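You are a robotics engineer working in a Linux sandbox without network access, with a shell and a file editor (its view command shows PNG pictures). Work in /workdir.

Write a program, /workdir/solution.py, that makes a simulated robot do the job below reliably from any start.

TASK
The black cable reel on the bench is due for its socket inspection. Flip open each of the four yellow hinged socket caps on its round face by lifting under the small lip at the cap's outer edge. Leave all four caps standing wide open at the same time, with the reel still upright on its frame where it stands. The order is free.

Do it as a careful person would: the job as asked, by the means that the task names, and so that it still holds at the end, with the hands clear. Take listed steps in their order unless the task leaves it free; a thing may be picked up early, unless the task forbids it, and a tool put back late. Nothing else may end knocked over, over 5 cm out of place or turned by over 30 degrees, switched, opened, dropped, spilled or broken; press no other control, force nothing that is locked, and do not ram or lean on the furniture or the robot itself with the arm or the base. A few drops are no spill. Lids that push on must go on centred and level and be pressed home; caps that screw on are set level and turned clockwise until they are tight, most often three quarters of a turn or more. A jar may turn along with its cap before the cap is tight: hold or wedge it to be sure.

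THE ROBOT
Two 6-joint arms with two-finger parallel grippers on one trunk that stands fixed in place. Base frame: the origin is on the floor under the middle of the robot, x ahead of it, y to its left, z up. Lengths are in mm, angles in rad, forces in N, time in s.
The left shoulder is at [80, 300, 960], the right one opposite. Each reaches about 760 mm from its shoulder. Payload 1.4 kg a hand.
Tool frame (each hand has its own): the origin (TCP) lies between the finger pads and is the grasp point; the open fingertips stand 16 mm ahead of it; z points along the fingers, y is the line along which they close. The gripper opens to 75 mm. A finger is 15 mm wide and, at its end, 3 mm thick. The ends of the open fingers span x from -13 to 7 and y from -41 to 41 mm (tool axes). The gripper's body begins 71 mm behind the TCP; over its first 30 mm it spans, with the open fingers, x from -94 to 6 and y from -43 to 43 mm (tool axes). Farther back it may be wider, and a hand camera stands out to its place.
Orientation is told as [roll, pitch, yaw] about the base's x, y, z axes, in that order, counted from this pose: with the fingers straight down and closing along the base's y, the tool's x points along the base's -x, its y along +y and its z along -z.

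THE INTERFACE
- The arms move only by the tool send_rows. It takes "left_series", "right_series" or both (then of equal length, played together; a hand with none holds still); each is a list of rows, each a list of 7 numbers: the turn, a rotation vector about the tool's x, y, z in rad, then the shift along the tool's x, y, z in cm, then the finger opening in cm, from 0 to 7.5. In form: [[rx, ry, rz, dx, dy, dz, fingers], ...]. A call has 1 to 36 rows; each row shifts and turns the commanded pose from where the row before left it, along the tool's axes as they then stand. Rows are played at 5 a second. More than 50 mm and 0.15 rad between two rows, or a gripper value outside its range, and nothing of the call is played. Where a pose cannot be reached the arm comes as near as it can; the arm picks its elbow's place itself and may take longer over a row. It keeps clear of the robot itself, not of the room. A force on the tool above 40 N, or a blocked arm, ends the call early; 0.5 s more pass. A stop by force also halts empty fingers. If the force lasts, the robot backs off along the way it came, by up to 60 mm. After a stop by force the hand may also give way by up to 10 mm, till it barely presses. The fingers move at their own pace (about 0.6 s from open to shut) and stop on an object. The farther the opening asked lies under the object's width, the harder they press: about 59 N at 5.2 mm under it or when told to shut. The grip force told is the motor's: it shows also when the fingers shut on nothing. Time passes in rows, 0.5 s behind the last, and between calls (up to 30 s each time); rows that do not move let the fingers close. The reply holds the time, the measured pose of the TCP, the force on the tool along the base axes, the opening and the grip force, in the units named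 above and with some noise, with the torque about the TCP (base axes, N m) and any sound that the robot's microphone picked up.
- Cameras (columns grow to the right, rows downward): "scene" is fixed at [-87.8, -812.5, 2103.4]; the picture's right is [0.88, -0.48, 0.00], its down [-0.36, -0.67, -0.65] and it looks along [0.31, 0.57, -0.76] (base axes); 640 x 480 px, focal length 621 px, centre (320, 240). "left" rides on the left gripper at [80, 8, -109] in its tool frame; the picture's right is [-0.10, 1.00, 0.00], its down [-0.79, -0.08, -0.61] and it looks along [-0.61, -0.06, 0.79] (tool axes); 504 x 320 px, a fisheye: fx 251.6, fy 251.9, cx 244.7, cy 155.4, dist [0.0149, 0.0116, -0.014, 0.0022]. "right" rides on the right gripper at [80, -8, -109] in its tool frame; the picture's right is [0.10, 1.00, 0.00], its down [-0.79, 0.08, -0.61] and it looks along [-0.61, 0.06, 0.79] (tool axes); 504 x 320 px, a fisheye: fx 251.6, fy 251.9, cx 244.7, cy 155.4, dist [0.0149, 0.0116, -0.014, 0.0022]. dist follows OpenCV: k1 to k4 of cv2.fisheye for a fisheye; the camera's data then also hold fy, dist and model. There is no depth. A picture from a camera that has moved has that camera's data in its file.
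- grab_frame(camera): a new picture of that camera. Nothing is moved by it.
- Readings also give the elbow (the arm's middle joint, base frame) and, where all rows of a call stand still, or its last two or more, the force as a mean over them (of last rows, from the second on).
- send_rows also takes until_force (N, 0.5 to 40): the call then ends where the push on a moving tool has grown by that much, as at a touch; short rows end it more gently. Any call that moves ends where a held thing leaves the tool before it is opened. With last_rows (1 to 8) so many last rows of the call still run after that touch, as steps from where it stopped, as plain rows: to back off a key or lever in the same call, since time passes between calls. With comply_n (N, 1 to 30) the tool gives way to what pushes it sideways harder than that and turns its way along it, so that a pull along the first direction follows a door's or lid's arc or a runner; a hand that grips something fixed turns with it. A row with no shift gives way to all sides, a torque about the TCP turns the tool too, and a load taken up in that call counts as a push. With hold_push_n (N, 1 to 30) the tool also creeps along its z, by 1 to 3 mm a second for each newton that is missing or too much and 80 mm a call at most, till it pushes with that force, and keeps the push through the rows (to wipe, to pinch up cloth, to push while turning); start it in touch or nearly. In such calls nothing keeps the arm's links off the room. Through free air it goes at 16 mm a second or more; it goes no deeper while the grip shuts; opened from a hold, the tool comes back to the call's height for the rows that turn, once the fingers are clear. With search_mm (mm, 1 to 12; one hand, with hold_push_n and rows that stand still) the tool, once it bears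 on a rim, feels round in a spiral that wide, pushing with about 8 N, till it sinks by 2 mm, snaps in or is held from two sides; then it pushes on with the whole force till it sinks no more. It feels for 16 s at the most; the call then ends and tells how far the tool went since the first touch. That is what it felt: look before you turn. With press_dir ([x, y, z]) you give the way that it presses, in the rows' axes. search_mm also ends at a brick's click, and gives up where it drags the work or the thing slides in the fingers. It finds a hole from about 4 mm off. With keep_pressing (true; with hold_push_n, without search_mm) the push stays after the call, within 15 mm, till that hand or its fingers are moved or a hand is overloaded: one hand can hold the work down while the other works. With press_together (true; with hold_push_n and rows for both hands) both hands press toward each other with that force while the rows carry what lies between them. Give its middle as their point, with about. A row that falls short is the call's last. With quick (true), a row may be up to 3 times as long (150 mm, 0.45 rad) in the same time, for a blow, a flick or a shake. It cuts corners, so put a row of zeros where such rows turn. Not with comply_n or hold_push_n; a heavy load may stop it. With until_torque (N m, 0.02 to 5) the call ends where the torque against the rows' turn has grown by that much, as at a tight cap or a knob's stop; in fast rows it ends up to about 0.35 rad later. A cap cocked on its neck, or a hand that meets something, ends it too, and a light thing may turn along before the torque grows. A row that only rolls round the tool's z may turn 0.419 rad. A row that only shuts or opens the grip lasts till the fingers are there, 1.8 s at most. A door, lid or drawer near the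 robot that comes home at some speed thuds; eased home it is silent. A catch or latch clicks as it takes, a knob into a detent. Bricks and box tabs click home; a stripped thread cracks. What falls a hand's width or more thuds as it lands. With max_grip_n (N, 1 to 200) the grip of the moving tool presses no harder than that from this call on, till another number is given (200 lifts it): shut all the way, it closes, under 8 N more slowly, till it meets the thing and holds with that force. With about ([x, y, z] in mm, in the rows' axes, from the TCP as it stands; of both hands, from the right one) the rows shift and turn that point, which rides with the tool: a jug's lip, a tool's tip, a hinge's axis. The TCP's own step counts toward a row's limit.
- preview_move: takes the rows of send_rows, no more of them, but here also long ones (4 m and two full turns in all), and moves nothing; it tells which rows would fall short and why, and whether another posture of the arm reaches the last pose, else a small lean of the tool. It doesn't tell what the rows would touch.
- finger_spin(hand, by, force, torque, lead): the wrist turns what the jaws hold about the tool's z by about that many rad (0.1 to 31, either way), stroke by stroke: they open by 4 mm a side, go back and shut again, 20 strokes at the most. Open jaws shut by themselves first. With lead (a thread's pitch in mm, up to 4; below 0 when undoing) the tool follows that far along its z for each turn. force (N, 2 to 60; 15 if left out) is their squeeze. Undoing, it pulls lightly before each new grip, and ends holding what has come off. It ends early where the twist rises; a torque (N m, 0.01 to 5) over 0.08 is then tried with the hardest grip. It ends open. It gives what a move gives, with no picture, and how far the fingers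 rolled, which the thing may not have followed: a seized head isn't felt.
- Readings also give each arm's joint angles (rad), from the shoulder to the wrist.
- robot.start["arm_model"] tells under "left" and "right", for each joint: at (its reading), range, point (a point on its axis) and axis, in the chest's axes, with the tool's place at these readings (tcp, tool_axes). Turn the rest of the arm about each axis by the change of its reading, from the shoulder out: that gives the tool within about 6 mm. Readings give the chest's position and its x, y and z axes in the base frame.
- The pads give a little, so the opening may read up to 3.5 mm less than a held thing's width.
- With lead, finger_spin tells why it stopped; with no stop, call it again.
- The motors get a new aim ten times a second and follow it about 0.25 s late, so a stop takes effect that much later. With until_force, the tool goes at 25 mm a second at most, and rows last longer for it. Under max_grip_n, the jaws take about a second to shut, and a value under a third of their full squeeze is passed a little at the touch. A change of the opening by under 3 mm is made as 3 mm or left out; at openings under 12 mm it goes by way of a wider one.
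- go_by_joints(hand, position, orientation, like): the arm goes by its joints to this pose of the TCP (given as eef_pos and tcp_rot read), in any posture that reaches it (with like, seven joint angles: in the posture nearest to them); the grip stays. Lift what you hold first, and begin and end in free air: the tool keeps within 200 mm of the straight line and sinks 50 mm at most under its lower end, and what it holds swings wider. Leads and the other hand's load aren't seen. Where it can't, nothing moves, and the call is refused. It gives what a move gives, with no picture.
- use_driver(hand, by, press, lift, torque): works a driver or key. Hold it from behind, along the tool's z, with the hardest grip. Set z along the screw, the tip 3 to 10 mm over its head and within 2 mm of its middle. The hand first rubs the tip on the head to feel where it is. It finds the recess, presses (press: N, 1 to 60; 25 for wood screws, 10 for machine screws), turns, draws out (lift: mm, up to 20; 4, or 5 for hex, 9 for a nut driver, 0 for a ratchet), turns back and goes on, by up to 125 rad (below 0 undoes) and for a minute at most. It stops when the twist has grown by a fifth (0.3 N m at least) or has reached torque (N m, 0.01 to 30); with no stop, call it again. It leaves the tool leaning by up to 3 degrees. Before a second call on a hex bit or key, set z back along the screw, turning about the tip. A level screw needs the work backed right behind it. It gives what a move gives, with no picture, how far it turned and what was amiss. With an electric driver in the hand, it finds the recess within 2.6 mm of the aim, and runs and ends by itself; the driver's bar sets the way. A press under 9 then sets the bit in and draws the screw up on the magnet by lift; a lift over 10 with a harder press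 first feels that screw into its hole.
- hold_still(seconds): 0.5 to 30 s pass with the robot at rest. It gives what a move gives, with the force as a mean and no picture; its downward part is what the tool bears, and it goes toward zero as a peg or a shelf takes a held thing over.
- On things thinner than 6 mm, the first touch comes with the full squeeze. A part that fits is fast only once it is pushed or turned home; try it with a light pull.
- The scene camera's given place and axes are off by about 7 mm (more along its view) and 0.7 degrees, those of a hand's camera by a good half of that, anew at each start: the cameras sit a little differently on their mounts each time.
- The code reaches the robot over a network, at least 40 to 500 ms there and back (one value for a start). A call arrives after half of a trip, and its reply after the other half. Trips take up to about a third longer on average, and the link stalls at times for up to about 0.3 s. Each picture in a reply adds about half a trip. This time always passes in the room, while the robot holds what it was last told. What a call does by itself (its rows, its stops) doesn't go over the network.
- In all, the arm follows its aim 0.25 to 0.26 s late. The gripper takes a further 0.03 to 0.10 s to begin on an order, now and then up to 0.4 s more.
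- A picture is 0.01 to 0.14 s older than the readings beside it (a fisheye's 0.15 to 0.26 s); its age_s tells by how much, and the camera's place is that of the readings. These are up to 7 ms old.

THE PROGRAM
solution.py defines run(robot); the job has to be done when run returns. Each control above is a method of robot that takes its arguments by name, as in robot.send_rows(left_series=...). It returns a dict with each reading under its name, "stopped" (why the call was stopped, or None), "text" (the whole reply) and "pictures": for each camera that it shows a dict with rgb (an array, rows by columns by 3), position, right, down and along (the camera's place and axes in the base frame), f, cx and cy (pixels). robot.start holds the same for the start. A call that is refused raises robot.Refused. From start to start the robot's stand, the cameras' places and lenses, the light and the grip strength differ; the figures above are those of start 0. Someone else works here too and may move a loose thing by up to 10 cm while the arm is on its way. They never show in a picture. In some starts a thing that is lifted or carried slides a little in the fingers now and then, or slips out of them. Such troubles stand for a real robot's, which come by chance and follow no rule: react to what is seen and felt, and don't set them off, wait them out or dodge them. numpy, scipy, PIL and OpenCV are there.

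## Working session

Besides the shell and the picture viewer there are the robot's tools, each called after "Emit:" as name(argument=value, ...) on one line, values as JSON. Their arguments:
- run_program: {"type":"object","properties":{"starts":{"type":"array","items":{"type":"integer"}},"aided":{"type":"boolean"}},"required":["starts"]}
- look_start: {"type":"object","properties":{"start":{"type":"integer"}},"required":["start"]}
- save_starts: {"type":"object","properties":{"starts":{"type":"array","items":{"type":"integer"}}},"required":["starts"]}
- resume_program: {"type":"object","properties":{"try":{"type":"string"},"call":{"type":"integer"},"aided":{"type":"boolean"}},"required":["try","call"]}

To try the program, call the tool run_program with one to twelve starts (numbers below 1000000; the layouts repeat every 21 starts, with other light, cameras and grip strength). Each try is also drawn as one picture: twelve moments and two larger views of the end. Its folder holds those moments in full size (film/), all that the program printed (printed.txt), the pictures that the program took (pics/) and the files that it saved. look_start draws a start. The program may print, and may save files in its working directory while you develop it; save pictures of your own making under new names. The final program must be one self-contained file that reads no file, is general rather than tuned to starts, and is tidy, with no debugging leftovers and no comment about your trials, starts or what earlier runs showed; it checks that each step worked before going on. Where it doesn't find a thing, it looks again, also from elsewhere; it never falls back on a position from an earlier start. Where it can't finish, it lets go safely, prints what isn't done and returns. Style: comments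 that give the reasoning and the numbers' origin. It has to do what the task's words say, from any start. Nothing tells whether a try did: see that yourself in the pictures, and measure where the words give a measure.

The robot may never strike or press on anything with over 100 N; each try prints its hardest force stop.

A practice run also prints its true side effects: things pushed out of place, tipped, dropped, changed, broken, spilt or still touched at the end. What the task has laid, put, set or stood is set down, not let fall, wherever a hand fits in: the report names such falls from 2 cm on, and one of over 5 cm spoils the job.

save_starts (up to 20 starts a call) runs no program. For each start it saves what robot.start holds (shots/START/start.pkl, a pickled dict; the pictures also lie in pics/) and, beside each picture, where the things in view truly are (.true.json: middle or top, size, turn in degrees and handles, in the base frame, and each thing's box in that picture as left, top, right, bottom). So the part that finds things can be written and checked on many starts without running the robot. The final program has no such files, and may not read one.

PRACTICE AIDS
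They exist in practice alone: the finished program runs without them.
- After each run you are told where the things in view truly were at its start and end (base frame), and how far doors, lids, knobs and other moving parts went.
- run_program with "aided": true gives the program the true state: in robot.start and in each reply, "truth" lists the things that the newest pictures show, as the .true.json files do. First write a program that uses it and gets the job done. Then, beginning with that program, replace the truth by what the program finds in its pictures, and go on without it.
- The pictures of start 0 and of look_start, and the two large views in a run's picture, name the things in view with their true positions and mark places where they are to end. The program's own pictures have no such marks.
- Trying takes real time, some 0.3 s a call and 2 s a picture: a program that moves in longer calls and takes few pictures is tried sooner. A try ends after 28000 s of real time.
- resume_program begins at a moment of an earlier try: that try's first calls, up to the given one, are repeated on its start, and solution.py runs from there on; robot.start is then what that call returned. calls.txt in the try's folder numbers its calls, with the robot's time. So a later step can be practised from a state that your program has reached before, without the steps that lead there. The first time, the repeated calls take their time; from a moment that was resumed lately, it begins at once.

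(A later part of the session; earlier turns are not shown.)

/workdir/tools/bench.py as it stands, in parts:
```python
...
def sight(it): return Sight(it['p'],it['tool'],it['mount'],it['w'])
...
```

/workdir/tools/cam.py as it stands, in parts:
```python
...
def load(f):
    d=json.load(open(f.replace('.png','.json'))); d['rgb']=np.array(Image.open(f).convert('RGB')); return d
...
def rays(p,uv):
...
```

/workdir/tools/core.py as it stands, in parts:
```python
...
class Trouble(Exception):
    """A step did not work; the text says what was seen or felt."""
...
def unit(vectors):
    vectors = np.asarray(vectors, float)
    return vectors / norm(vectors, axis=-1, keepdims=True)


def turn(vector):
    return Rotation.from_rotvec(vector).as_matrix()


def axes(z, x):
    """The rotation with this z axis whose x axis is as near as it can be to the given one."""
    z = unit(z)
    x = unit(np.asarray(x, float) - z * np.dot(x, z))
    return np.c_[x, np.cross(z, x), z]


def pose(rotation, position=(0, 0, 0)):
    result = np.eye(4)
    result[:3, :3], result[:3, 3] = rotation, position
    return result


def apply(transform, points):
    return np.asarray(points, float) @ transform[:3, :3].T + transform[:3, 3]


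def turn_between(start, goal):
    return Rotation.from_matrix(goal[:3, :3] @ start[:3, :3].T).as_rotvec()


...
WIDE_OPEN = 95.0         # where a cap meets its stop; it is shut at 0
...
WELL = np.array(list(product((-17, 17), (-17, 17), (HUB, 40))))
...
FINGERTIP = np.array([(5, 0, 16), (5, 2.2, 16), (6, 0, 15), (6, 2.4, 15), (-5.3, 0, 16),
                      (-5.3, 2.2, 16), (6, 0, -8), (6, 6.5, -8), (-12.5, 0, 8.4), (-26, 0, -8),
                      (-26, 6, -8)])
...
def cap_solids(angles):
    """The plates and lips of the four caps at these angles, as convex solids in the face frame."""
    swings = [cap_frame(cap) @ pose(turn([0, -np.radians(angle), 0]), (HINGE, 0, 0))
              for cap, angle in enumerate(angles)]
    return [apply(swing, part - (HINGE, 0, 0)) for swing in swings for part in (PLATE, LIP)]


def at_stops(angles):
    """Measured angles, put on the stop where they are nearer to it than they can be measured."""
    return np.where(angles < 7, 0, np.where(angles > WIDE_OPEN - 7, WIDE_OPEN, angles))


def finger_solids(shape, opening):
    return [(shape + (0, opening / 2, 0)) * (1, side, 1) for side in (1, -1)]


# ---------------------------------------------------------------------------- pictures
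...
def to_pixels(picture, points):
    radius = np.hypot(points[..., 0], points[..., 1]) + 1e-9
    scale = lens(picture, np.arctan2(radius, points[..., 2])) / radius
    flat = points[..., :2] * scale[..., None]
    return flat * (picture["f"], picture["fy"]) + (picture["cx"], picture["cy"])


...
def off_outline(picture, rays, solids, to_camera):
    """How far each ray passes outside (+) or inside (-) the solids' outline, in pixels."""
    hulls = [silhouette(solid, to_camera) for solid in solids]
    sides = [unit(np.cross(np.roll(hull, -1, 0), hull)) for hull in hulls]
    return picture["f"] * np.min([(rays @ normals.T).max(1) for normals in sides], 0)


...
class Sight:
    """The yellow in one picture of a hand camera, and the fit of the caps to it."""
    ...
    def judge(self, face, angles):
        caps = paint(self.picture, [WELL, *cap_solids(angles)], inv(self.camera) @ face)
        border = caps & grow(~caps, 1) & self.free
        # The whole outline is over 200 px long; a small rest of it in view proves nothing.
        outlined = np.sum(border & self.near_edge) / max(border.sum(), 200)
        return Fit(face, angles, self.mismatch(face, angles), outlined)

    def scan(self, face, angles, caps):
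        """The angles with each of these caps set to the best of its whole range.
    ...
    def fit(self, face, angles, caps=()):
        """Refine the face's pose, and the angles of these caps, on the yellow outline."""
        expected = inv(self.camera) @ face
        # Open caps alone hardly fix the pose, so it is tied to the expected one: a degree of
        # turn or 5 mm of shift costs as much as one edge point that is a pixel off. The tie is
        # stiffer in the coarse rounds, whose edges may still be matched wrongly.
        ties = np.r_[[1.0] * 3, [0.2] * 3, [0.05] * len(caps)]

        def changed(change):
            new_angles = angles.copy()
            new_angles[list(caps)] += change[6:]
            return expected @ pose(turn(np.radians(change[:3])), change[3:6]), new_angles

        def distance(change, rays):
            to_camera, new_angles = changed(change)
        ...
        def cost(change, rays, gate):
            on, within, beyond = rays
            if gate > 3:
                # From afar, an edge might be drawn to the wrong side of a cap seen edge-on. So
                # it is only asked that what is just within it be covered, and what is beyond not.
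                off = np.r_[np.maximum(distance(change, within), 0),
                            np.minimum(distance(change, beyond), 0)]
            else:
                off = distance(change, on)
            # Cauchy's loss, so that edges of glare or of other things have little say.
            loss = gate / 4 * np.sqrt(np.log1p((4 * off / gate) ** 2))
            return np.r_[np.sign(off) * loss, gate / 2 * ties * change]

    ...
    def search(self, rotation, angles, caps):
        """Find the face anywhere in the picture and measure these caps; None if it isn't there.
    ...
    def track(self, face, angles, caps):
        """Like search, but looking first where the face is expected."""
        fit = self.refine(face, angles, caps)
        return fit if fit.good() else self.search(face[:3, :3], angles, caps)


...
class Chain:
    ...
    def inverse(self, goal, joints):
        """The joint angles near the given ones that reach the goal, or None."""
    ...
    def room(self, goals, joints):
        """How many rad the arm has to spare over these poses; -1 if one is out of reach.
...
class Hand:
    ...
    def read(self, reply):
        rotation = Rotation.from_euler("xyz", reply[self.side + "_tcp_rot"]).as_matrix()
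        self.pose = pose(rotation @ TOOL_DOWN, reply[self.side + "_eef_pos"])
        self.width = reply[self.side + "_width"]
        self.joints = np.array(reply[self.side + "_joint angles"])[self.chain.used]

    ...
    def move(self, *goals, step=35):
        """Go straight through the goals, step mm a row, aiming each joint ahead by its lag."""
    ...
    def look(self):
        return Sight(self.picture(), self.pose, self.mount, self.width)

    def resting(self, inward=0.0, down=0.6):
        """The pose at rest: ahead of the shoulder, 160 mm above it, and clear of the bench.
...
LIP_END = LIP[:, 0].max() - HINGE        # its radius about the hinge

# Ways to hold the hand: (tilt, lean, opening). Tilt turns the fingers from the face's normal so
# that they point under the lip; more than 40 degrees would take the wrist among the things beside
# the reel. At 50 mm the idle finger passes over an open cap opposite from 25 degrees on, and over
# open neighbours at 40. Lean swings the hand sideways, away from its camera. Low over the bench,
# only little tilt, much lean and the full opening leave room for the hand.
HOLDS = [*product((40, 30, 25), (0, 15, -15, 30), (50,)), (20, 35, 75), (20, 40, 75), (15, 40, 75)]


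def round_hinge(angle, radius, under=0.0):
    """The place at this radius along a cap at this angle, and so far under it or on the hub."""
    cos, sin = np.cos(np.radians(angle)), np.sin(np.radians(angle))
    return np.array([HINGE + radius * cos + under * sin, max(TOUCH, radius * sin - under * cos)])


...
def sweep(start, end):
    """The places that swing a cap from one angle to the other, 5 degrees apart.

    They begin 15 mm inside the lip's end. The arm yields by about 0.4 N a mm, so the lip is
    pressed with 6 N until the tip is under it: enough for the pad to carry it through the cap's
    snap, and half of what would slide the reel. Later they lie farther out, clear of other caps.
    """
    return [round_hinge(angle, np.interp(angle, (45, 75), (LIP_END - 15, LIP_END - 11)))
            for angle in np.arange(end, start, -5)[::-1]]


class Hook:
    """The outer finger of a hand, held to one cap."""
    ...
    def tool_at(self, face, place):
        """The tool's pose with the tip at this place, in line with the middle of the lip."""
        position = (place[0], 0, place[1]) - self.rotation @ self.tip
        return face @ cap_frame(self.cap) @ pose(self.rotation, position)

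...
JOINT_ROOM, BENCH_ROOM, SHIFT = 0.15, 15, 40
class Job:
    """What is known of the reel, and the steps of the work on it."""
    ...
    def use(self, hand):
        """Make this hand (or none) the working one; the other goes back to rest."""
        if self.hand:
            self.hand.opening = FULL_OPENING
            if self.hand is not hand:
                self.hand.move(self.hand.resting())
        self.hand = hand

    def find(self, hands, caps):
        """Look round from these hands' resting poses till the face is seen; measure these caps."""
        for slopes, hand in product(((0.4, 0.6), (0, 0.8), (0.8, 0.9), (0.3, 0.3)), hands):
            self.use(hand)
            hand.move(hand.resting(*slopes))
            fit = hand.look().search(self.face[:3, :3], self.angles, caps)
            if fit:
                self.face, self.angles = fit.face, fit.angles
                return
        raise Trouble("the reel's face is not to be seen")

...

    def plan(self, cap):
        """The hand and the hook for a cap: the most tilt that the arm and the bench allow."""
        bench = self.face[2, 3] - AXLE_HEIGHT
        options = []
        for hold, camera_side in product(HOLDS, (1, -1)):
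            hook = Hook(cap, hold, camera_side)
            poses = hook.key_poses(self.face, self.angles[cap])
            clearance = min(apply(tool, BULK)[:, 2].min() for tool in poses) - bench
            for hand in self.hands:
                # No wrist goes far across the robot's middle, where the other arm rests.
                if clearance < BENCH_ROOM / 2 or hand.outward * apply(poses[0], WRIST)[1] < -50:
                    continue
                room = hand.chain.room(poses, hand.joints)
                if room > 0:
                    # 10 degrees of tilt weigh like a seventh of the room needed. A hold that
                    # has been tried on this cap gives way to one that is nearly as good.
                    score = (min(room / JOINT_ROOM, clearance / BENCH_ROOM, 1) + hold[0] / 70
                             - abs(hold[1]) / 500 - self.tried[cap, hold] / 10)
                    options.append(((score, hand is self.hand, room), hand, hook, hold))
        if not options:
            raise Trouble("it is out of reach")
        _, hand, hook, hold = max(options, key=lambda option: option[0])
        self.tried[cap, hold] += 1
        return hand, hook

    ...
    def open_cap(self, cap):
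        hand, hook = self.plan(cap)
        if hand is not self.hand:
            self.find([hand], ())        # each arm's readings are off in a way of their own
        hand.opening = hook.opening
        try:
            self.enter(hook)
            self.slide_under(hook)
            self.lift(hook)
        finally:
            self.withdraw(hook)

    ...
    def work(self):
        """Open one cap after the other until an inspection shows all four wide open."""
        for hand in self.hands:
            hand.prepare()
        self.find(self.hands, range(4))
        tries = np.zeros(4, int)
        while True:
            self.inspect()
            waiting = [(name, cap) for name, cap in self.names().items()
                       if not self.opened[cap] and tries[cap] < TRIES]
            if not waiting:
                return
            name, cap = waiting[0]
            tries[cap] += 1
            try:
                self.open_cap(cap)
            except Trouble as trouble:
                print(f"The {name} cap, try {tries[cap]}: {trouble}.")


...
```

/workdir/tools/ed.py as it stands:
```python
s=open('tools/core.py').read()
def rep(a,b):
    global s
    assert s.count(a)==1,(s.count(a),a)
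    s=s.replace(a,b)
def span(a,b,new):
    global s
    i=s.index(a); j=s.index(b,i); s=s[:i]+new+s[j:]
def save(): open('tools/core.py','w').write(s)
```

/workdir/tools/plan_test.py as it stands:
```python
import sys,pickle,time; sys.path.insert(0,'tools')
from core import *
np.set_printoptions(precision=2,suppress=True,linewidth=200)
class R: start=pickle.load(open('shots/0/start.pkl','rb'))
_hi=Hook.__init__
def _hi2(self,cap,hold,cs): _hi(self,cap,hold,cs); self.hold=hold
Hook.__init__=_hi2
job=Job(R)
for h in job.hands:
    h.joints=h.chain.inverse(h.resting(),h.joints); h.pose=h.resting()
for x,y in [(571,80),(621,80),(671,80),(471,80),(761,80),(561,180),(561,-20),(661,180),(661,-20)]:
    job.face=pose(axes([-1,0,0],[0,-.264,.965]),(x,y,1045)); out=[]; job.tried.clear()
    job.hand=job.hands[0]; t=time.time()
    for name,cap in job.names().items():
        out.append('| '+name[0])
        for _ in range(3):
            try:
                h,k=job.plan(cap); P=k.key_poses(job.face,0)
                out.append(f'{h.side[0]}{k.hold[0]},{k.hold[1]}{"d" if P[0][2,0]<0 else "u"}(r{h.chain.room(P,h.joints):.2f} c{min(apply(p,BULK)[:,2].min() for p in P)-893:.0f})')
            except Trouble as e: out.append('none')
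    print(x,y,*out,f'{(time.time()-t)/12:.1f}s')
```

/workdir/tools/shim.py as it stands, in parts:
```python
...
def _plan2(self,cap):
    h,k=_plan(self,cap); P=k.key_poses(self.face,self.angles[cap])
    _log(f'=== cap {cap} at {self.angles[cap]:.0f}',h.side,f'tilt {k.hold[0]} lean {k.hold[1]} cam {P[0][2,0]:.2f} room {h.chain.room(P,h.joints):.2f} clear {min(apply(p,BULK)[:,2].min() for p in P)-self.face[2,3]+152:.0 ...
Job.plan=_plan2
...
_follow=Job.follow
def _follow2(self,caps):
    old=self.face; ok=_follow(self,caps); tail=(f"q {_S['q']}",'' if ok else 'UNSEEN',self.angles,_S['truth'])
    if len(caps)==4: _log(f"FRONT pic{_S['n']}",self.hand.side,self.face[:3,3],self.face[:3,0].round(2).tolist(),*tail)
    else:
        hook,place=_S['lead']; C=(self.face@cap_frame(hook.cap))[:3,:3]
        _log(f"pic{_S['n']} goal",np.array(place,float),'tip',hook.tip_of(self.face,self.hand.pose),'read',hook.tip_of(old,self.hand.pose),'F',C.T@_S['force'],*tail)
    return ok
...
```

View /workdir/view/a.png

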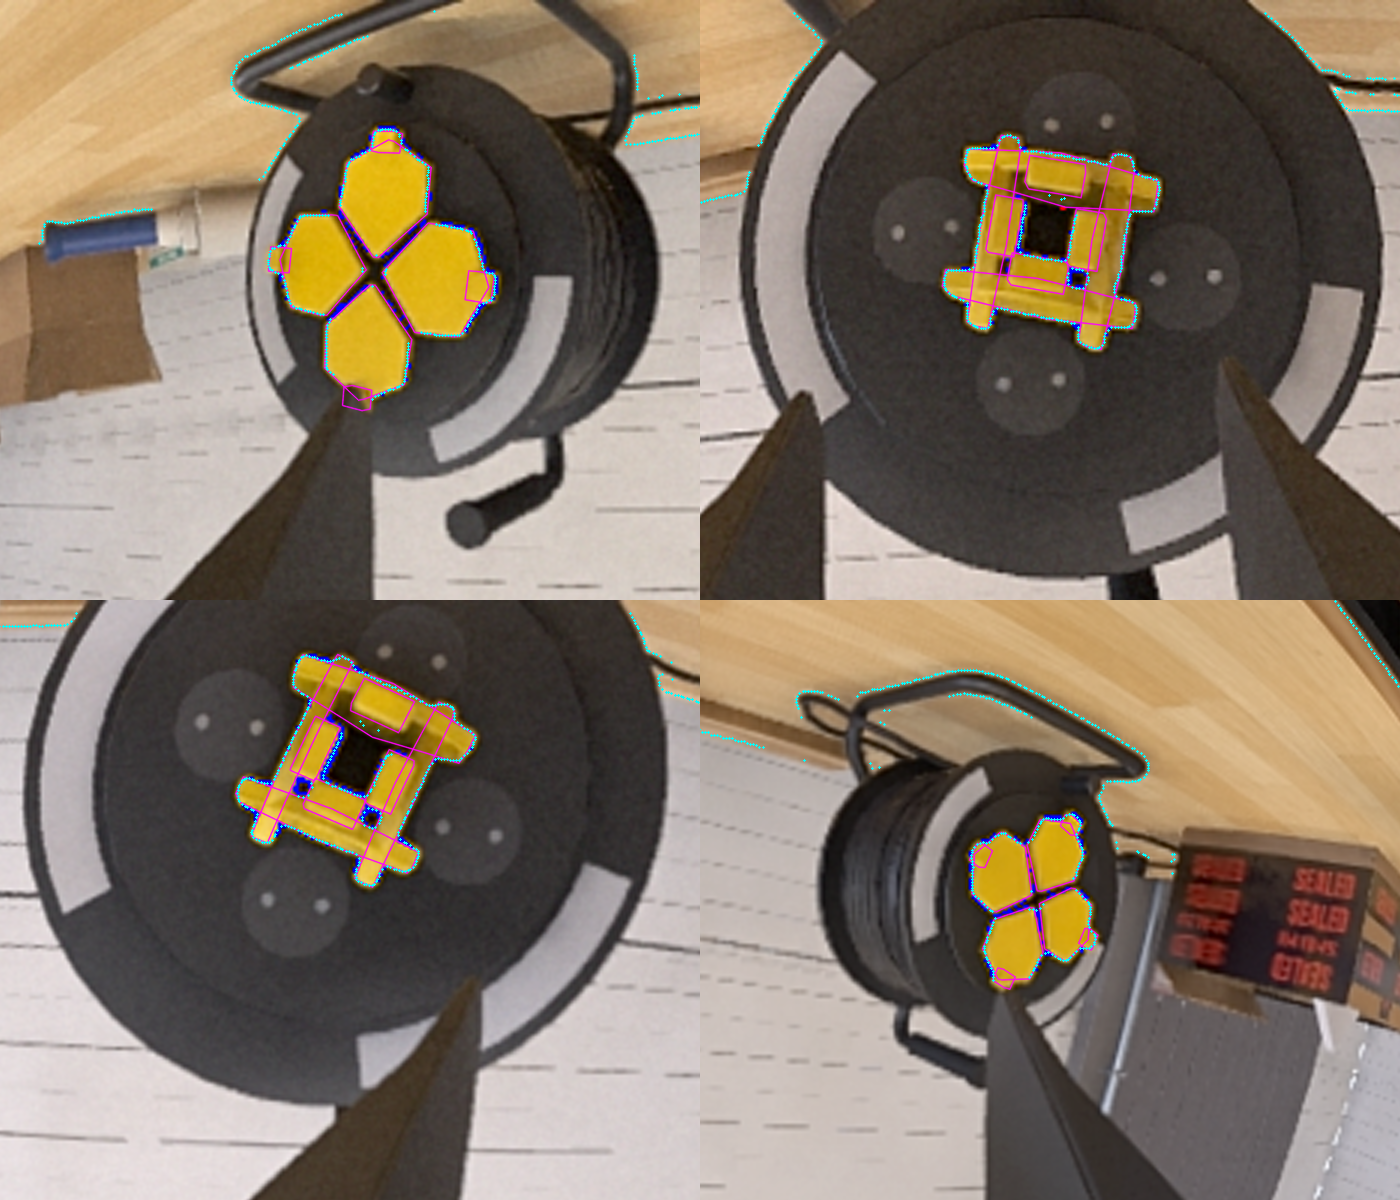

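```bash
cd /workdir && cp /tmp/items.pkl /tmp/items011.pkl && cat > tools/t9.py <<'EOF'
from bench import *
import time,json
V=dict(well=1,stiff=1,first=1,gates=(24,8,3,2),probe=1.5,again=0,nfev=25); V.update(eval('dict('+sys.argv[1]+')'))
def fit(self, face, angles, caps=()):
    expected = inv(self.camera) @ face
    ties = np.r_[[1.0] * 3, [0.2] * 3, [0.05] * len(caps)]
    def changed(change):
        new_angles = angles.copy(); new_angles[list(caps)] += change[6:]
        return expected @ pose(turn(np.radians(change[:3])), change[3:6]), new_angles
    def distance(change, rays):
        to_camera, new_angles = changed(change)
        return off_outline(self.picture, rays, cap_solids(new_angles), to_camera)
    def cost(change, rays, gate):
        on, within, beyond = rays
        if gate > 3:
            k=V['probe']/1.5
            d=distance(change,np.vstack([unit(on+k*(within-on)),unit(on+k*(beyond-on))])); n=len(on)
            off = np.r_[np.maximum(d[:n], 0), np.minimum(d[n:], 0)]
        else: off = distance(change, on)
        loss = gate / 4 * np.sqrt(np.log1p((4 * off / gate) ** 2))
        return np.r_[np.sign(off) * loss, (gate / 2)**V['stiff'] * ties * change]
    change = np.zeros(len(ties))
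    for gate in V['gates']:
        lit = off_outline(self.picture, self.rays[0], [WELL], changed(change)[0]) > (0 if V['well'] else -1e9)
        near = self.rays[:, lit & (np.abs(distance(change, self.rays[0])) < gate)]
        change = least_squares(cost, change, args=(near, gate), max_nfev=V['nfev'], xtol=1e-3, ftol=1e-4).x
    to_camera, new_angles = changed(change)
    return self.judge(self.camera @ to_camera, new_angles)
def refine(self, face, angles, caps):
    f = self.fit(face, angles, caps if V['first']==2 else ())
    if V['first']==2: f=self.fit(f.face, self.scan(f.face, f.angles, caps), caps)
    else: f = self.fit(f.face, self.scan(f.face, angles, caps), caps)
    if V['again']: f=self.fit(f.face,f.angles,caps)
    return f
Sight.fit=fit; Sight.refine=refine
its=[i for f in ('/tmp/items010.pkl','/tmp/items011.pkl') for i in pickle.load(open(f,'rb')) if i['front']]
its=[i for i in its if norm(i['face'][:3,3]-(i['tool']@i['mount'])[:3,3])<330 and (i['a']>45).sum()>=2]
rng=np.random.default_rng(1); Q=[]; t=time.time()
for it in its:
    S=sight(it); a=it['a']; F=it['face']
    for k in range(2):
        f0=F@pose(turn(rng.normal(0,.05,3)),rng.normal(0,8,3)); b=np.where(a>85,95,np.where(a<7,0,95. if k else a))
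        f=S.refine(f0,b,range(4)); Q.append([abs(f.angles-a)[a>45].max(),norm((inv(F)@f.face)[:3,3]),f.mismatch*100])
Q=np.array(Q); print(sys.argv[1],len(Q),'ang>3:',(Q[:,0]>3).sum(),'pos>5:',(Q[:,1]>5).sum(),'mm>2:',(Q[:,2]>2).sum(),'mm>4:',(Q[:,2]>4).sum(),'med',np.median(Q,0),'max',Q.max(0),f'{(time.time()-t)/len(Q):.2f}s')
EOF
printf '%s\n' "" "well=0" "stiff=0" "well=0,stiff=0" "well=0,stiff=0,first=2" "well=0,stiff=0.5,first=2,probe=0.5" "well=0,stiff=0,probe=0.5" "well=1,stiff=0,first=2,probe=0.5" | OMP_NUM_THREADS=1 xargs -P2 -d'\n' -I{} python tools/t9.py "{}"
```

```text
 92 ang>3: 17 pos>5: 8 mm>2: 2 mm>4: 0 med [1.1 0.9 0.5] max [72.9 10.7  3.1] 0.52s
well=0 92 ang>3: 10 pos>5: 7 mm>2: 1 mm>4: 1 med [0.8 1.3 0.3] max [60.5 16.1 21.6] 0.60s
stiff=0 92 ang>3: 19 pos>5: 11 mm>2: 2 mm>4: 0 med [1.1 1.1 0.4] max [ 7.1 12.5  3.4] 0.57s
well=0,stiff=0 92 ang>3: 7 pos>5: 9 mm>2: 3 mm>4: 2 med [0.8 1.5 0.3] max [67.5 31.9 28.8] 0.62s
well=0,stiff=0,first=2 92 ang>3: 12 pos>5: 9 mm>2: 4 mm>4: 3 med [0.8 1.2 0.2] max [26.3 21.6 21.4] 0.76s
well=0,stiff=0.5,first=2,probe=0.5 92 ang>3: 18 pos>5: 11 mm>2: 5 mm>4: 4 med [0.8 1.3 0.3] max [21.  43.9 18.7] 0.71s
well=0,stiff=0,probe=0.5 92 ang>3: 12 pos>5: 12 mm>2: 3 mm>4: 2 med [0.9 1.4 0.3] max [70.6 57.8 24.6] 0.61s
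well=1,stiff=0,first=2,probe=0.5 92 ang>3: 18 pos>5: 10 mm>2: 7 mm>4: 2 med [1.1 1.1 0.4] max [44.9 24.4 12.5] 0.65s
```

```bash
cd /workdir && python - <<'EOF'
s=open('tools/t9.py').read()
s=s.replace("nfev=25);","nfev=25,vert=0,bey=1,show=0);")
s=s.replace("""        else: off = distance(change, on)
""","""            if not V['bey']: off=off[:n]
            if V['vert']:
                to_camera, new_angles = changed(change); C=np.vstack(cap_solids(new_angles)); C=C[np.hypot(*np.vstack(cap_solids(angles))[:,:2].T)>25]
                px=to_pixels(self.picture,apply(to_camera,C)); off=np.r_[off,np.repeat(map_coordinates(self.depth,px.T[::-1],order=1),V['vert'])]
        else: off = distance(change, on)
""")
s=s.replace("S=sight(it);","S=sight(it); S.depth=cv2.distanceTransform(S.plain.astype(np.uint8),cv2.DIST_L2,5);")
s=s.replace("f.mismatch*100])","f.mismatch*100])\n        if V['show'] and (Q[-1][0]>3 or Q[-1][1]>5): print(it['run'][-10:],it['n'],a,b,f.angles,(inv(F)@f0)[:3,3],(inv(F)@f.face)[:3,3],np.degrees(turn_between(F,f.face)),f'{f.mismatch:.3f}/{f.outlined:.2f}')")
open('tools/t9.py','w').write(s)
EOF
printf '%s\n' "vert=4,bey=0,probe=0" "vert=4,bey=0,probe=0,stiff=0" "vert=4,stiff=0" "vert=4,bey=0,probe=0,stiff=0,first=2" "vert=10,bey=0,probe=0.5,stiff=0,first=2,well=0" "vert=4,bey=0,probe=0,stiff=0,well=0" | OMP_NUM_THREADS=1 xargs -P2 -d'\n' -I{} python tools/t9.py "{}"; python tools/t9.py "show=1"
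```

```text
vert=4,bey=0,probe=0 92 ang>3: 22 pos>5: 8 mm>2: 7 mm>4: 4 med [1.2 1.1 0.5] max [77.9 11.1 10.7] 0.60s
vert=4,bey=0,probe=0,stiff=0 92 ang>3: 21 pos>5: 11 mm>2: 4 mm>4: 2 med [1.2 1.2 0.5] max [15.8 44.  18.1] 0.61s
vert=4,stiff=0 92 ang>3: 16 pos>5: 10 mm>2: 0 mm>4: 0 med [1.1 1.1 0.4] max [7.1 9.7 2. ] 0.67s
vert=4,bey=0,probe=0,stiff=0,first=2 92 ang>3: 29 pos>5: 17 mm>2: 10 mm>4: 8 med [1.4 1.3 0.5] max [71.2 25.9 19.6] 0.81s
vert=4,bey=0,probe=0,stiff=0,well=0 92 ang>3: 19 pos>5: 14 mm>2: 6 mm>4: 2 med [1.  1.4 0.3] max [32.3 25.3 33.2] 0.71s
vert=10,bey=0,probe=0.5,stiff=0,first=2,well=0 92 ang>3: 22 pos>5: 16 mm>2: 9 mm>4: 8 med [1.1 1.3 0.3] max [53.  25.8 21. ] 0.89s
010_start0 64 [95.  94.8 91.9 63.6] [95. 95. 95. 95.] [95.6 95.5 93.9 66. ] [  3.1  -7.  -12.1] [-2.8 -0.3  4.9] [-0.3  4.4  1.9] 0.008/0.97
010_start2 29 [95.  90.8 94.5 -0. ] [95. 95. 95.  0.] [94.8 95.8 95.3  2.6] [ -4.2 -10.1   4.2] [-0.2  2.5  6.5] [-0.4  0.1  0.5] 0.019/0.96
010_start2 31 [95.  90.8 94.5 -0. ] [95. 95. 95.  0.] [94.3 94.9 94.6 -7.7] [  3.2  -3.2 -16.2] [ 0.1 -0.1 -0.2] [ 0.1  1.4 -4.6] 0.018/0.96
010_start2 44 [95.  91.  88.9 54.2] [95.  95.  95.  54.2] [93.9 95.  90.7 54. ] [-3.8 -7.   0.6] [-0.1  3.   4.1] [-0.5 -2.2  3.8] 0.003/0.99
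010_start2 63 [95.  91.  91.1 54.2] [95. 95. 95. 95.] [94.2 89.5 94.2 58. ] [ 7.6 -2.4 11.5] [-1.3  0.2  3.4] [0.3 2.1 2.7] 0.003/1.00
010_start2 65 [95.  91.  91.1 54.2] [95. 95. 95. 95.] [95.7 97.2 93.7 51.2] [-5.1 -7.3 -3.1] [-3.5  0.7  6.6] [-0.4  7.  -2.8] 0.031/0.92
010_start2 67 [95.  91.  91.1 54.2] [95. 95. 95. 95.] [94.  97.8 91.8 49.3] [-10.7   5.1  -0.2] [-0.2  4.7  4.5] [ 0.1 -1.1  3.5] 0.015/0.94
010_start2 75 [95.  91.  91.1 61.1] [95.  95.  95.  61.1] [95.4 94.5 92.2 60.3] [ 2.1 -8.8  4.7] [-1.4  3.   3.1] [0.1 1.4 3.9] 0.006/1.00
010_start2 77 [95.  91.  91.1 61.1] [95. 95. 95. 95.] [94.3 98.4 94.  56.5] [-8.5  4.6 -3.9] [-1.5  5.4  4.2] [-0.7  0.6  4.2] 0.025/0.92
011_start0 41 [95.  95.  91.1 95. ] [95. 95. 95. 95.] [94.3 95.1 94.5 95.5] [-5.8  7.2  1. ] [-4.6  0.3  4.2] [0.1 6.4 2.7] 0.015/1.00
011_start1 31 [95.  95.  90.3 -0. ] [95. 95. 95.  0.] [92.6 95.1 93.6 -1.2] [-5.4  4.7  0.4] [-0.1  0.4  4.8] [-0.  -3.   1.8] 0.006/0.98
011_start1 31 [95.  95.  90.3 -0. ] [95. 95. 95.  0.] [91.4 94.5 94.1 -2.4] [-5.4  8.7 11. ] [-0.1 -0.1  2.1] [-0.  -3.6 -0.3] 0.008/1.00
011_start1 46 [95. 95. 90. 95.] [95. 95. 95. 95.] [95.5 94.8 95.  95.2] [ -7.1  -0.1 -12.2] [-0.1  0.  -0.1] [-0.   0.4  0.3] 0.000/0.96
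011_start1 46 [95. 95. 90. 95.] [95. 95. 95. 95.] [95.6 94.8 95.  95.2] [ 2.3  4.7 -5.3] [-0.1  0.1  0. ] [0.  0.5 0.5] 0.000/0.96
011_start2 41 [95.  95.  87.9 95. ] [95. 95. 95. 95.] [92.2 97.6 92.  96.4] [-10.3  -6.7  -1.3] [ 0.  -0.6  4.9] [-0.4 -2.1 -3.1] 0.011/0.97
011_start2 43 [95.  95.  87.9 95. ] [95. 95. 95. 95.] [95.8 94.7 95.  94.9] [-8.5  7.6  4.6] [-0.1 -0.  -0.5] [-0.1  0.5  0.4] 0.000/0.95
011_start2 43 [95.  95.  87.9 95. ] [95. 95. 95. 95.] [98.7 99.2 15.  94.1] [-6.1  0.4 11.2] [ 0.5  0.4 10.7] [-2.9  4.8 -2.2] 0.013/0.91
011_start2 45 [95.  95.  87.9 95. ] [95. 95. 95. 95.] [92.2 94.9 91.  96.8] [-4.5 -4.6  4.9] [ 0.4 -0.1  0.4] [ 0.2 -3.6 -1.3] 0.003/1.00
show=1 92 ang>3: 17 pos>5: 8 mm>2: 2 mm>4: 0 med [1.1 0.9 0.5] max [72.9 10.7  3.1] 0.49s
```

```bash
cd /workdir && cat > tools/idle.py <<'EOF'
import sys; sys.path.insert(0,'tools')
from core import *
from scipy.spatial import ConvexHull, cKDTree
np.set_printoptions(precision=0,suppress=True,linewidth=200)
rng=np.random.default_rng(0)
def surf(V,step=1.0):
    h=ConvexHull(V,qhull_options='QJ'); P=[]
    for s in h.simplices:
        a,b,c=V[s]; n=int(max(norm(a-b),norm(a-c),norm(b-c))/step)+1
        P+=[a+(b-a)*i/n+(c-a)*j/n for i in range(n+1) for j in range(n+1-i)]
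    return np.array(P)
FT=surf(np.vstack([FINGERTIP,[(6,0,-30),(6,12,-30),(-44,0,-30),(-44,12,-30)]]).astype(float),1.5)
def tree(caps): 
    S=cap_solids(np.full(4,95.)); return cKDTree(np.vstack([surf(S[2*c+k]) for c in caps for k in (0,1)]))
I=np.eye(4)
def clear(hold,T,places):
    h=Hook(0,hold,1); s=np.sign(h.rotation[0,1]); P=(FT+(0,hold[2]/2,0))*(1,-s,1)
    return np.array([T.query(apply(h.tool_at(I,p),P))[0].min() for p in places])
for name,rad in (('old',((45,75),(15,11))),('new',((30,55),(15,8)))):
    A=np.array([0,10,20,30,40,50,60,70,80,90,99]); places=[round_hinge(a,LIP_END-np.interp(a,*rad)) for a in A]
    print(name,A)
    T=tree([1,2,3])
    for hold in [(40,15,w) for w in (50,40,35,30,25)]+[(40,0,30),(30,15,50),(30,15,30),(30,15,25)]: print('side',hold,clear(hold,T,places))
    T=tree([2])
    for hold in [(t,0,w) for t in (40,30,25) for w in (50,45,40,35,30)]: print('top ',hold,clear(hold,T,places))
EOF
python tools/idle.py; cat > tools/fv.py <<'EOF'
import sys,pickle; sys.path.insert(0,'tools')
from core import *
np.set_printoptions(precision=2,suppress=True,linewidth=200)
class R: start=pickle.load(open('shots/0/start.pkl','rb'))
job=Job(R)
for h in job.hands: h.joints=h.chain.inverse(h.resting(),h.joints)
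for x,y in [(471,80),(571,80),(621,80),(671,80),(761,80),(571,180),(671,180),(571,-20),(671,-20)]:
  for hand in job.hands:
    out=[]
    for aside,distance in ((0,260),(0,230),(0,300),(60,260),(120,260)):
      r=[]
      for inward,down in product((0,.4,.8),(.4,.7)):
        normal=np.array([-1.,0,0]); ahead = -normal + inward * hand.outward * np.cross((0, 0, 1), normal) - (0, 0, down)
        rot=axes(ahead,(0,0,-1)); cam=np.array([x,y+aside*hand.outward,1045])+distance*normal
        r.append(hand.chain.room([pose(rot,cam-rot@hand.mount[:3,3])],hand.joints))
      out.append(f'{aside},{distance}: {max(r[:4]):.2f}/{max(r):.2f}')
    print(x,y,hand.side[0],*out)
EOF
python tools/fv.py
```

```text
old [ 0 10 20 30 40 50 60 70 80 90 99]
side (40, 15, 50) [ 2.  6.  9. 13. 10. 12. 16. 20. 22. 22. 24.]
side (40, 15, 40) [ 7.  7.  8. 11. 15. 12. 12. 14. 17. 16. 16.]
side (40, 15, 35) [11. 10.  9. 11. 14. 15. 12. 12. 14. 13. 12.]
side (40, 15, 30) [14. 14. 12. 11. 13. 15. 14. 11. 11. 12.  9.]
side (40, 15, 25) [17. 17. 15. 13. 12. 14. 16. 12.  9.  9.  7.]
side (40, 0, 30) [13. 13. 11. 10. 11. 14. 13. 10. 10. 10. 10.]
side (30, 15, 50) [ 0.  0.  4.  6.  3.  4. 10. 13. 15. 17. 21.]
side (30, 15, 30) [10.  9.  8.  7.  8. 11.  9.  6.  7.  6.  5.]
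side (30, 15, 25) [14. 14. 12. 10.  8. 10. 13.  8.  5.  5.  3.]
top  (40, 0, 50) [35. 33. 30. 26. 22. 20. 20. 21. 22. 23. 24.]
top  (40, 0, 45) [40. 37. 34. 30. 26. 22. 20. 19. 19. 19. 20.]
top  (40, 0, 40) [44. 41. 38. 34. 30. 25. 22. 19. 17. 17. 16.]
top  (40, 0, 35) [49. 46. 42. 39. 34. 29. 24. 20. 16. 14. 12.]
top  (40, 0, 30) [54. 51. 47. 43. 38. 32. 27. 22. 17. 12. 10.]
top  (30, 0, 50) [32. 29. 25. 21. 17. 12. 11. 13. 15. 17. 21.]
top  (30, 0, 45) [37. 34. 30. 26. 21. 16. 12. 12. 13. 13. 16.]
top  (30, 0, 40) [42. 39. 35. 31. 26. 20. 15. 12. 11. 11. 12.]
top  (30, 0, 35) [47. 44. 40. 35. 30. 25. 19. 14. 10.  9.  8.]
top  (30, 0, 30) [52. 49. 45. 40. 35. 29. 23. 17. 11.  7.  5.]
top  (25, 0, 50) [30. 28. 24. 20. 15.  9.  6.  9. 11. 15. 20.]
top  (25, 0, 45) [35. 32. 29. 24. 19. 14.  9.  8.  9. 11. 15.]
top  (25, 0, 40) [40. 37. 34. 29. 24. 19. 13.  8.  7.  8. 11.]
top  (25, 0, 35) [45. 42. 39. 34. 29. 23. 17. 11.  7.  6.  6.]
top  (25, 0, 30) [49. 47. 44. 39. 34. 28. 22. 15.  9.  4.  3.]
new [ 0 10 20 30 40 50 60 70 80 90 99]
side (40, 15, 50) [ 2.  6.  9. 13. 13. 16. 20. 24. 25. 25. 27.]
side (40, 15, 40) [ 7.  7.  8. 11. 17. 16. 16. 18. 20. 19. 19.]
side (40, 15, 35) [11. 10.  9. 11. 16. 18. 16. 15. 17. 16. 15.]
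side (40, 15, 30) [14. 14. 12. 11. 15. 20. 17. 14. 14. 14. 12.]
side (40, 15, 25) [17. 17. 15. 13. 15. 19. 20. 14. 11. 11.  9.]
side (40, 0, 30) [13. 13. 11. 10. 13. 18. 17. 13. 13. 13. 13.]
side (30, 15, 50) [ 0.  0.  4.  6.  5.  8. 14. 16. 18. 20. 24.]
side (30, 15, 30) [10.  9.  8.  7. 10. 15. 13. 10. 10.  9.  8.]
side (30, 15, 25) [14. 14. 12. 10. 10. 15. 16. 10.  8.  8.  6.]
top  (40, 0, 50) [35. 33. 30. 26. 25. 25. 25. 24. 25. 26. 27.]
top  (40, 0, 45) [40. 37. 34. 30. 28. 27. 25. 23. 22. 22. 23.]
top  (40, 0, 40) [44. 41. 38. 34. 32. 29. 26. 23. 20. 20. 19.]
top  (40, 0, 35) [49. 46. 42. 39. 36. 32. 28. 23. 19. 17. 15.]
top  (40, 0, 30) [54. 51. 47. 43. 40. 36. 30. 24. 19. 15. 13.]
top  (30, 0, 50) [32. 29. 25. 21. 19. 17. 16. 16. 18. 20. 24.]
top  (30, 0, 45) [37. 34. 30. 26. 23. 20. 17. 15. 16. 16. 19.]
top  (30, 0, 40) [42. 39. 35. 31. 28. 24. 19. 15. 14. 14. 15.]
top  (30, 0, 35) [47. 44. 40. 35. 32. 28. 22. 17. 13. 12. 11.]
top  (30, 0, 30) [52. 49. 45. 40. 37. 32. 26. 19. 13. 10.  8.]
top  (25, 0, 50) [30. 28. 24. 20. 17. 13. 11. 12. 14. 18. 22.]
top  (25, 0, 45) [35. 32. 29. 24. 21. 17. 13. 11. 12. 14. 18.]
top  (25, 0, 40) [40. 37. 34. 29. 26. 22. 16. 12. 10. 11. 13.]
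top  (25, 0, 35) [45. 42. 39. 34. 31. 26. 20. 14. 10.  9.  9.]
top  (25, 0, 30) [49. 47. 44. 39. 35. 31. 24. 17. 11.  7.  6.]
471 80 l 0,260: 0.34/0.36 0,230: 0.33/0.36 0,300: 0.33/0.36 60,260: 0.37/0.39 120,260: 0.38/0.38
471 80 r 0,260: 0.24/0.29 0,230: 0.24/0.29 0,300: 0.23/0.28 60,260: 0.27/0.32 120,260: 0.31/0.34
571 80 l 0,260: 0.33/0.35 0,230: 0.33/0.34 0,300: 0.33/0.36 60,260: 0.36/0.36 120,260: 0.37/0.37
571 80 r 0,260: 0.23/0.27 0,230: 0.22/0.26 0,300: 0.24/0.28 60,260: 0.28/0.31 120,260: 0.31/0.34
621 80 l 0,260: 0.32/0.34 0,230: 0.31/0.33 0,300: 0.33/0.35 60,260: 0.34/0.35 120,260: 0.35/0.35
621 80 r 0,260: 0.20/0.25 0,230: 0.17/0.22 0,300: 0.23/0.27 60,260: 0.27/0.30 120,260: 0.30/0.33
671 80 l 0,260: 0.30/0.32 0,230: 0.28/0.30 0,300: 0.32/0.33 60,260: 0.32/0.33 120,260: 0.33/0.33
671 80 r 0,260: 0.14/0.20 0,230: 0.07/0.14 0,300: 0.20/0.24 60,260: 0.23/0.27 120,260: 0.28/0.30
761 80 l 0,260: 0.22/0.24 0,230: 0.17/0.20 0,300: 0.27/0.28 60,260: 0.26/0.27 120,260: 0.28/0.28
761 80 r 0,260: -1.00/-1.00 0,230: -1.00/-1.00 0,300: -1.00/0.08 60,260: 0.04/0.12 120,260: 0.18/0.21
571 180 l 0,260: 0.37/0.37 0,230: 0.36/0.36 0,300: 0.38/0.38 60,260: 0.38/0.38 120,260: 0.38/0.38
571 180 r 0,260: -1.00/0.10 0,230: -1.00/0.01 0,300: 0.07/0.15 60,260: 0.18/0.23 120,260: 0.25/0.29
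671 180 l 0,260: 0.33/0.33 0,230: 0.32/0.32 0,300: 0.35/0.35 60,260: 0.34/0.34 120,260: 0.34/0.34
671 180 r 0,260: -1.00/-1.00 0,230: -1.00/-1.00 0,300: -1.00/-1.00 60,260: -1.00/0.10 120,260: 0.18/0.23
571 -20 l 0,260: 0.28/0.31 0,230: 0.27/0.31 0,300: 0.28/0.32 60,260: 0.31/0.34 120,260: 0.34/0.36
571 -20 r 0,260: 0.30/0.33 0,230: 0.30/0.32 0,300: 0.30/0.34 60,260: 0.33/0.35 120,260: 0.36/0.36
671 -20 l 0,260: 0.23/0.27 0,230: 0.20/0.24 0,300: 0.26/0.29 60,260: 0.28/0.30 120,260: 0.31/0.32
671 -20 r 0,260: 0.27/0.29 0,230: 0.24/0.27 0,300: 0.29/0.31 60,260: 0.30/0.32 120,260: 0.32/0.33
```

```bash
cd /workdir && cat > /tmp/e.py <<'EOF'
import sys; sys.path.insert(0,'tools')
from ed import *
rep("gate / 2 * ties * change]","ties * change]")
rep(''' as one edge point that is a pixel off. The tie is
        # stiffer in the coarse rounds, whose edges may still be matched wrongly.
''',''' as one edge point that is a pixel off.
''')
span("def at_stops","def finger_solids",'''def at_stops(angles):
    """Measured angles, put on a stop where they are nearer to it than they can be measured.

    From the front, a degree moves an open cap's lip by 1 mm, but a shut cap's hardly at all.
    """
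    return np.where(angles < 12, 0, np.where(angles > WIDE_OPEN - 2, WIDE_OPEN, angles))


''')
span("# Ways to hold the hand","def round_hinge",'''# Ways to hold the hand: (tilt, lean, opening). Tilt turns the fingers from the face's normal so
# that they point under the lip; more than 40 degrees would take the wrist among the things beside
# the reel. The opening lets the idle finger pass 10 mm clear of the open cap opposite, and at
# 40 degrees of the open neighbours too. Lean swings the hand sideways, away from its camera.
# Low over the bench, only little tilt, much lean and the full opening leave room for the hand.
HOLDS = [*((tilt, lean, opening) for tilt, opening in ((40, 32), (30, 35), (25, 45))
           for lean in (0, 15, -15, 30)),
         (20, 35, 75), (20, 40, 75), (15, 40, 75)]


''')
rep("np.interp(angle, (45, 75), (LIP_END - 15, LIP_END - 11))","np.interp(angle, (30, 55), (LIP_END - 15, LIP_END - 8))")
span("    def find(self","    def plan(",'''    def find(self, hands):
        """Look round from these hands' resting poses until the face is seen."""
        for slopes, hand in product(((0.4, 0.6), (0, 0.8), (0.8, 0.9), (0.3, 0.3)), hands):
            self.use(hand)
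            hand.move(hand.resting(*slopes))
            sight = hand.look()
            # From afar, wrong angles can pass for a wrong distance: the known ones go first.
            for caps in ((), range(4)):
                fit = sight.search(self.face[:3, :3], self.angles, caps)
                if fit:
                    self.face, self.angles = fit.face, fit.angles
                    return
        raise Trouble("the reel's face is not to be seen")

    def follow(self, caps, leeway=SHIFT):
        """Look at the face and measure these caps. Tells whether it is seen within the leeway."""
        fit = self.hand.look().track(self.face, self.angles, caps)
        if fit is None or norm(fit.face[:3, 3] - self.face[:3, 3]) > leeway:
            return False
        self.face, self.angles = fit.face, fit.angles
        return True

    def front_view(self, hands, rise):
        """One of the hands, and a pose that puts its camera so far above the face's axis.

        From there no cap hides another. The camera is 150 mm from the fingertips, so from 260 mm
        they are 70 mm clear of open caps. The slopes keep the face between or below them. A hand
        that can't reach the axis stays on its own side of it.
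        """
        normal, options = self.face[:3, 2], []
        for aside, hand, distance, inward, down in product((0, 120), hands, (260, 300),
                                                           (0, 0.4), (0.4, 0.7)):
            inwards = hand.outward * np.cross((0, 0, 1), normal)
            rotation = axes(inward * inwards - normal - (0, 0, down), (0, 0, -1))
            camera = self.face[:3, 3] + distance * normal - aside * inwards + (0, 0, rise)
            view = pose(rotation, camera - rotation @ hand.mount[:3, 3])
            options.append((min(hand.chain.room([view], hand.joints), JOINT_ROOM), hand, view))
        return max(options, key=lambda option: option[0])[1:]

    def inspect(self, hands, caps):
        """Measure the face and these caps from the front, with the first hand that can."""
        for attempt, rise in enumerate((0, 0, 20, 20, 40, 40)):
            expected = self.face[:3, 3]
            hand, view = self.front_view(hands, rise)
            self.use(hand)
            hand.move(view)
            if self.follow(caps, np.inf):
                if norm(self.face[:3, 3] - expected) < 25:       # else a finger may hide a cap
                    return
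            elif attempt:
                self.find(hands)
        raise Trouble("the caps are not to be made out from the front")

''')
rep('''            self.find([hand], ())        # each arm's readings are off in a way of their own
''','''            self.inspect([hand], ())     # each arm's readings are off in a way of their own
''')
rep('''        self.find(self.hands, range(4))
''','''        self.find(self.hands)
''')
rep('''            self.inspect()
            waiting''','''            self.inspect(sorted(self.hands, key=lambda hand: hand is not self.hand), range(4))
            self.opened = self.angles > WIDE_OPEN - 5
            waiting''')
save()
EOF
python /tmp/e.py && python - <<'EOF'
s=open('/workdir/tools/shim.py').read()
s=s.replace("def _follow2(self,caps):\n    old=self.face; ok=_follow(self,caps)","def _follow2(self,caps,*a):\n    old=self.face; ok=_follow(self,caps,*a)").replace("if len(caps)==4:","if len(caps)!=1:").replace("lean {k.hold[1]} cam","lean {k.hold[1]} w {k.hold[2]} cam")
open('/workdir/tools/shim.py','w').write(s)
EOF
cat > tools/t10.py <<'EOF'
# cold search on far views and track on front views
from bench import *
rng=np.random.default_rng(1); R0=axes((-1,0,0),(0,0,1)); part=int(sys.argv[1])
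its=[i for f in ('/tmp/items010.pkl','/tmp/items011.pkl') for i in pickle.load(open(f,'rb')) if i['front']][part::2]
n=0
for it in its:
    S=sight(it); a=it['a']; F=it['face']; d=norm(F[:3,3]-S.camera[:3,3]); b=np.where(a>85,95,np.where(a<7,0,a))
    if d>330: f=S.search(R0 if a.max()<7 else F[:3,:3]@turn(rng.normal(0,.05,3)),b,())
    else: f=S.track(F@pose(turn(rng.normal(0,.05,3)),rng.normal(0,10,3)),b,range(4))
    n+=1
    if f is None: print(it['run'][-10:],it['n'],int(d),a,'NONE'); continue
    e=(inv(F)@f.face)[:3,3]
    if norm(e)>(12 if d>330 else 5) or d<330 and abs(f.angles-a).max()>3: print(it['run'][-10:],it['n'],int(d),a,f.angles,e,np.degrees(turn_between(F,f.face)),f'{f.mismatch:.3f}/{f.outlined:.2f}')
print(n)
EOF
OMP_NUM_THREADS=1 python tools/t10.py 0 > /tmp/a.txt & OMP_NUM_THREADS=1 python tools/t10.py 1 > /tmp/b.txt; wait; cat /tmp/a.txt /tmp/b.txt
```

```text
010_start2 44 283 [95.  91.  88.9 54.2] [95.  95.  89.  53.3] [-0.1  3.2  4. ] [ 0.6 -0.6  3.9] 0.005/1.00
010_start2 75 254 [95.  91.  91.1 61.1] [95.  95.  92.7 60.5] [-1.4  3.   3.2] [-0.2  1.1  3.7] 0.006/1.00
010_start2 77 268 [95.  91.  91.1 61.1] [95.  90.8 95.  61.5] [-1.5 -0.5 -0.2] [-0.1  3.2  0.7] 0.004/0.99
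011_start1 43 524 [95. 95. 90. 95.] [95. 95. 95. 95.] [ -0.7 -12.  -19.7] [0.7 2.5 1.7] 0.000/0.74
011_start1 45 525 [95. 95. 90. 95.] [95. 95. 95. 95.] [  1.2 -13.4 -20.7] [-1.2  0.4 -0.3] 0.001/0.74
011_start1 47 526 [95. 95. 90. 95.] [95. 95. 95. 95.] [ -1.8 -10.6 -18.8] [-0.4  5.1  3.6] 0.000/0.74
011_start2 42 592 [95.  95.  87.9 95. ] [95. 95. 95. 95.] [-3.3 10.5 -6.7] [ 3.9 -0.   7.5] 0.009/0.65
43
010_start0 60 274 [95.  94.8 91.9 63.6] [95.  95.  95.  64.6] [-3.5 -0.4  3.6] [-0.3  5.4  1.9] 0.014/0.97
010_start2 65 266 [95.  91.  91.1 54.2] [95.  95.  91.3 52.1] [-0.2  3.8  4.1] [ 0.4 -0.8  4.5] 0.005/1.00
011_start1 4 644 [ 0.1  0.  -0.  -0. ] [0. 0. 0. 0.] [-3.5  8.4 -9.7] [ 2.  -2.7  1.4] 0.007/0.85
011_start1 31 266 [95.  95.  90.3 -0. ] [91.7 95.  95.   0. ] [-0.1  0.5  4.4] [-0.  -4.4  1.4] 0.008/0.98
011_start1 46 216 [95. 95. 90. 95.] [95. 95. 95. 95.] [-0.   0.   0.2] [0.  0.1 0.1] 0.000/0.96
011_start2 41 266 [95.  95.  87.9 95. ] [89.8 95.  95.  95. ] [-0.1 -0.3  5. ] [ 0.1 -5.1 -3. ] 0.039/0.94
011_start2 43 256 [95.  95.  87.9 95. ] [95. 95. 95. 95.] [ 0.   0.  -0.6] [-0.1 -0.3  0.3] 0.000/0.95
43
```

```bash
cd /workdir && cat tools/core.py tools/shim.py > solution.py && python -c "import ast;ast.parse(open('solution.py').read())" && python tools/plan_test.py | cut -c1-400 | head -3
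```

```text
571 80 | b l20,35d(r0.15 c19) l20,40d(r0.24 c22) l15,40d(r0.29 c36) | t l40,15d(r0.19 c181) l40,30u(r0.20 c175) l40,0d(r0.14 c176) | l l40,0d(r0.32 c68) l40,15d(r0.30 c107) l40,-15d(r0.28 c35) | r r40,15d(r0.36 c34) r40,30d(r0.31 c71) r40,15d(r0.36 c34) 0.1s
621 80 | b l20,35d(r0.23 c19) l20,40d(r0.32 c22) l15,40d(r0.32 c36) | t l30,0d(r0.18 c157) l30,15d(r0.21 c162) l30,-15u(r0.18 c151) | l l40,0d(r0.31 c68) l40,-15d(r0.31 c35) l40,15d(r0.27 c107) | r r40,15d(r0.35 c34) r40,30d(r0.26 c71) r40,15d(r0.35 c34) 0.1s
671 80 | b l20,35d(r0.32 c19) l20,40d(r0.34 c22) l15,40d(r0.34 c36) | t l25,0d(r0.17 c143) l25,15d(r0.19 c149) l25,-15u(r0.16 c137) | l l40,0d(r0.29 c68) l40,-15d(r0.33 c35) l40,15d(r0.21 c107) | r r40,15d(r0.31 c34) r40,30d(r0.18 c71) r40,15d(r0.31 c34) 0.1s
```

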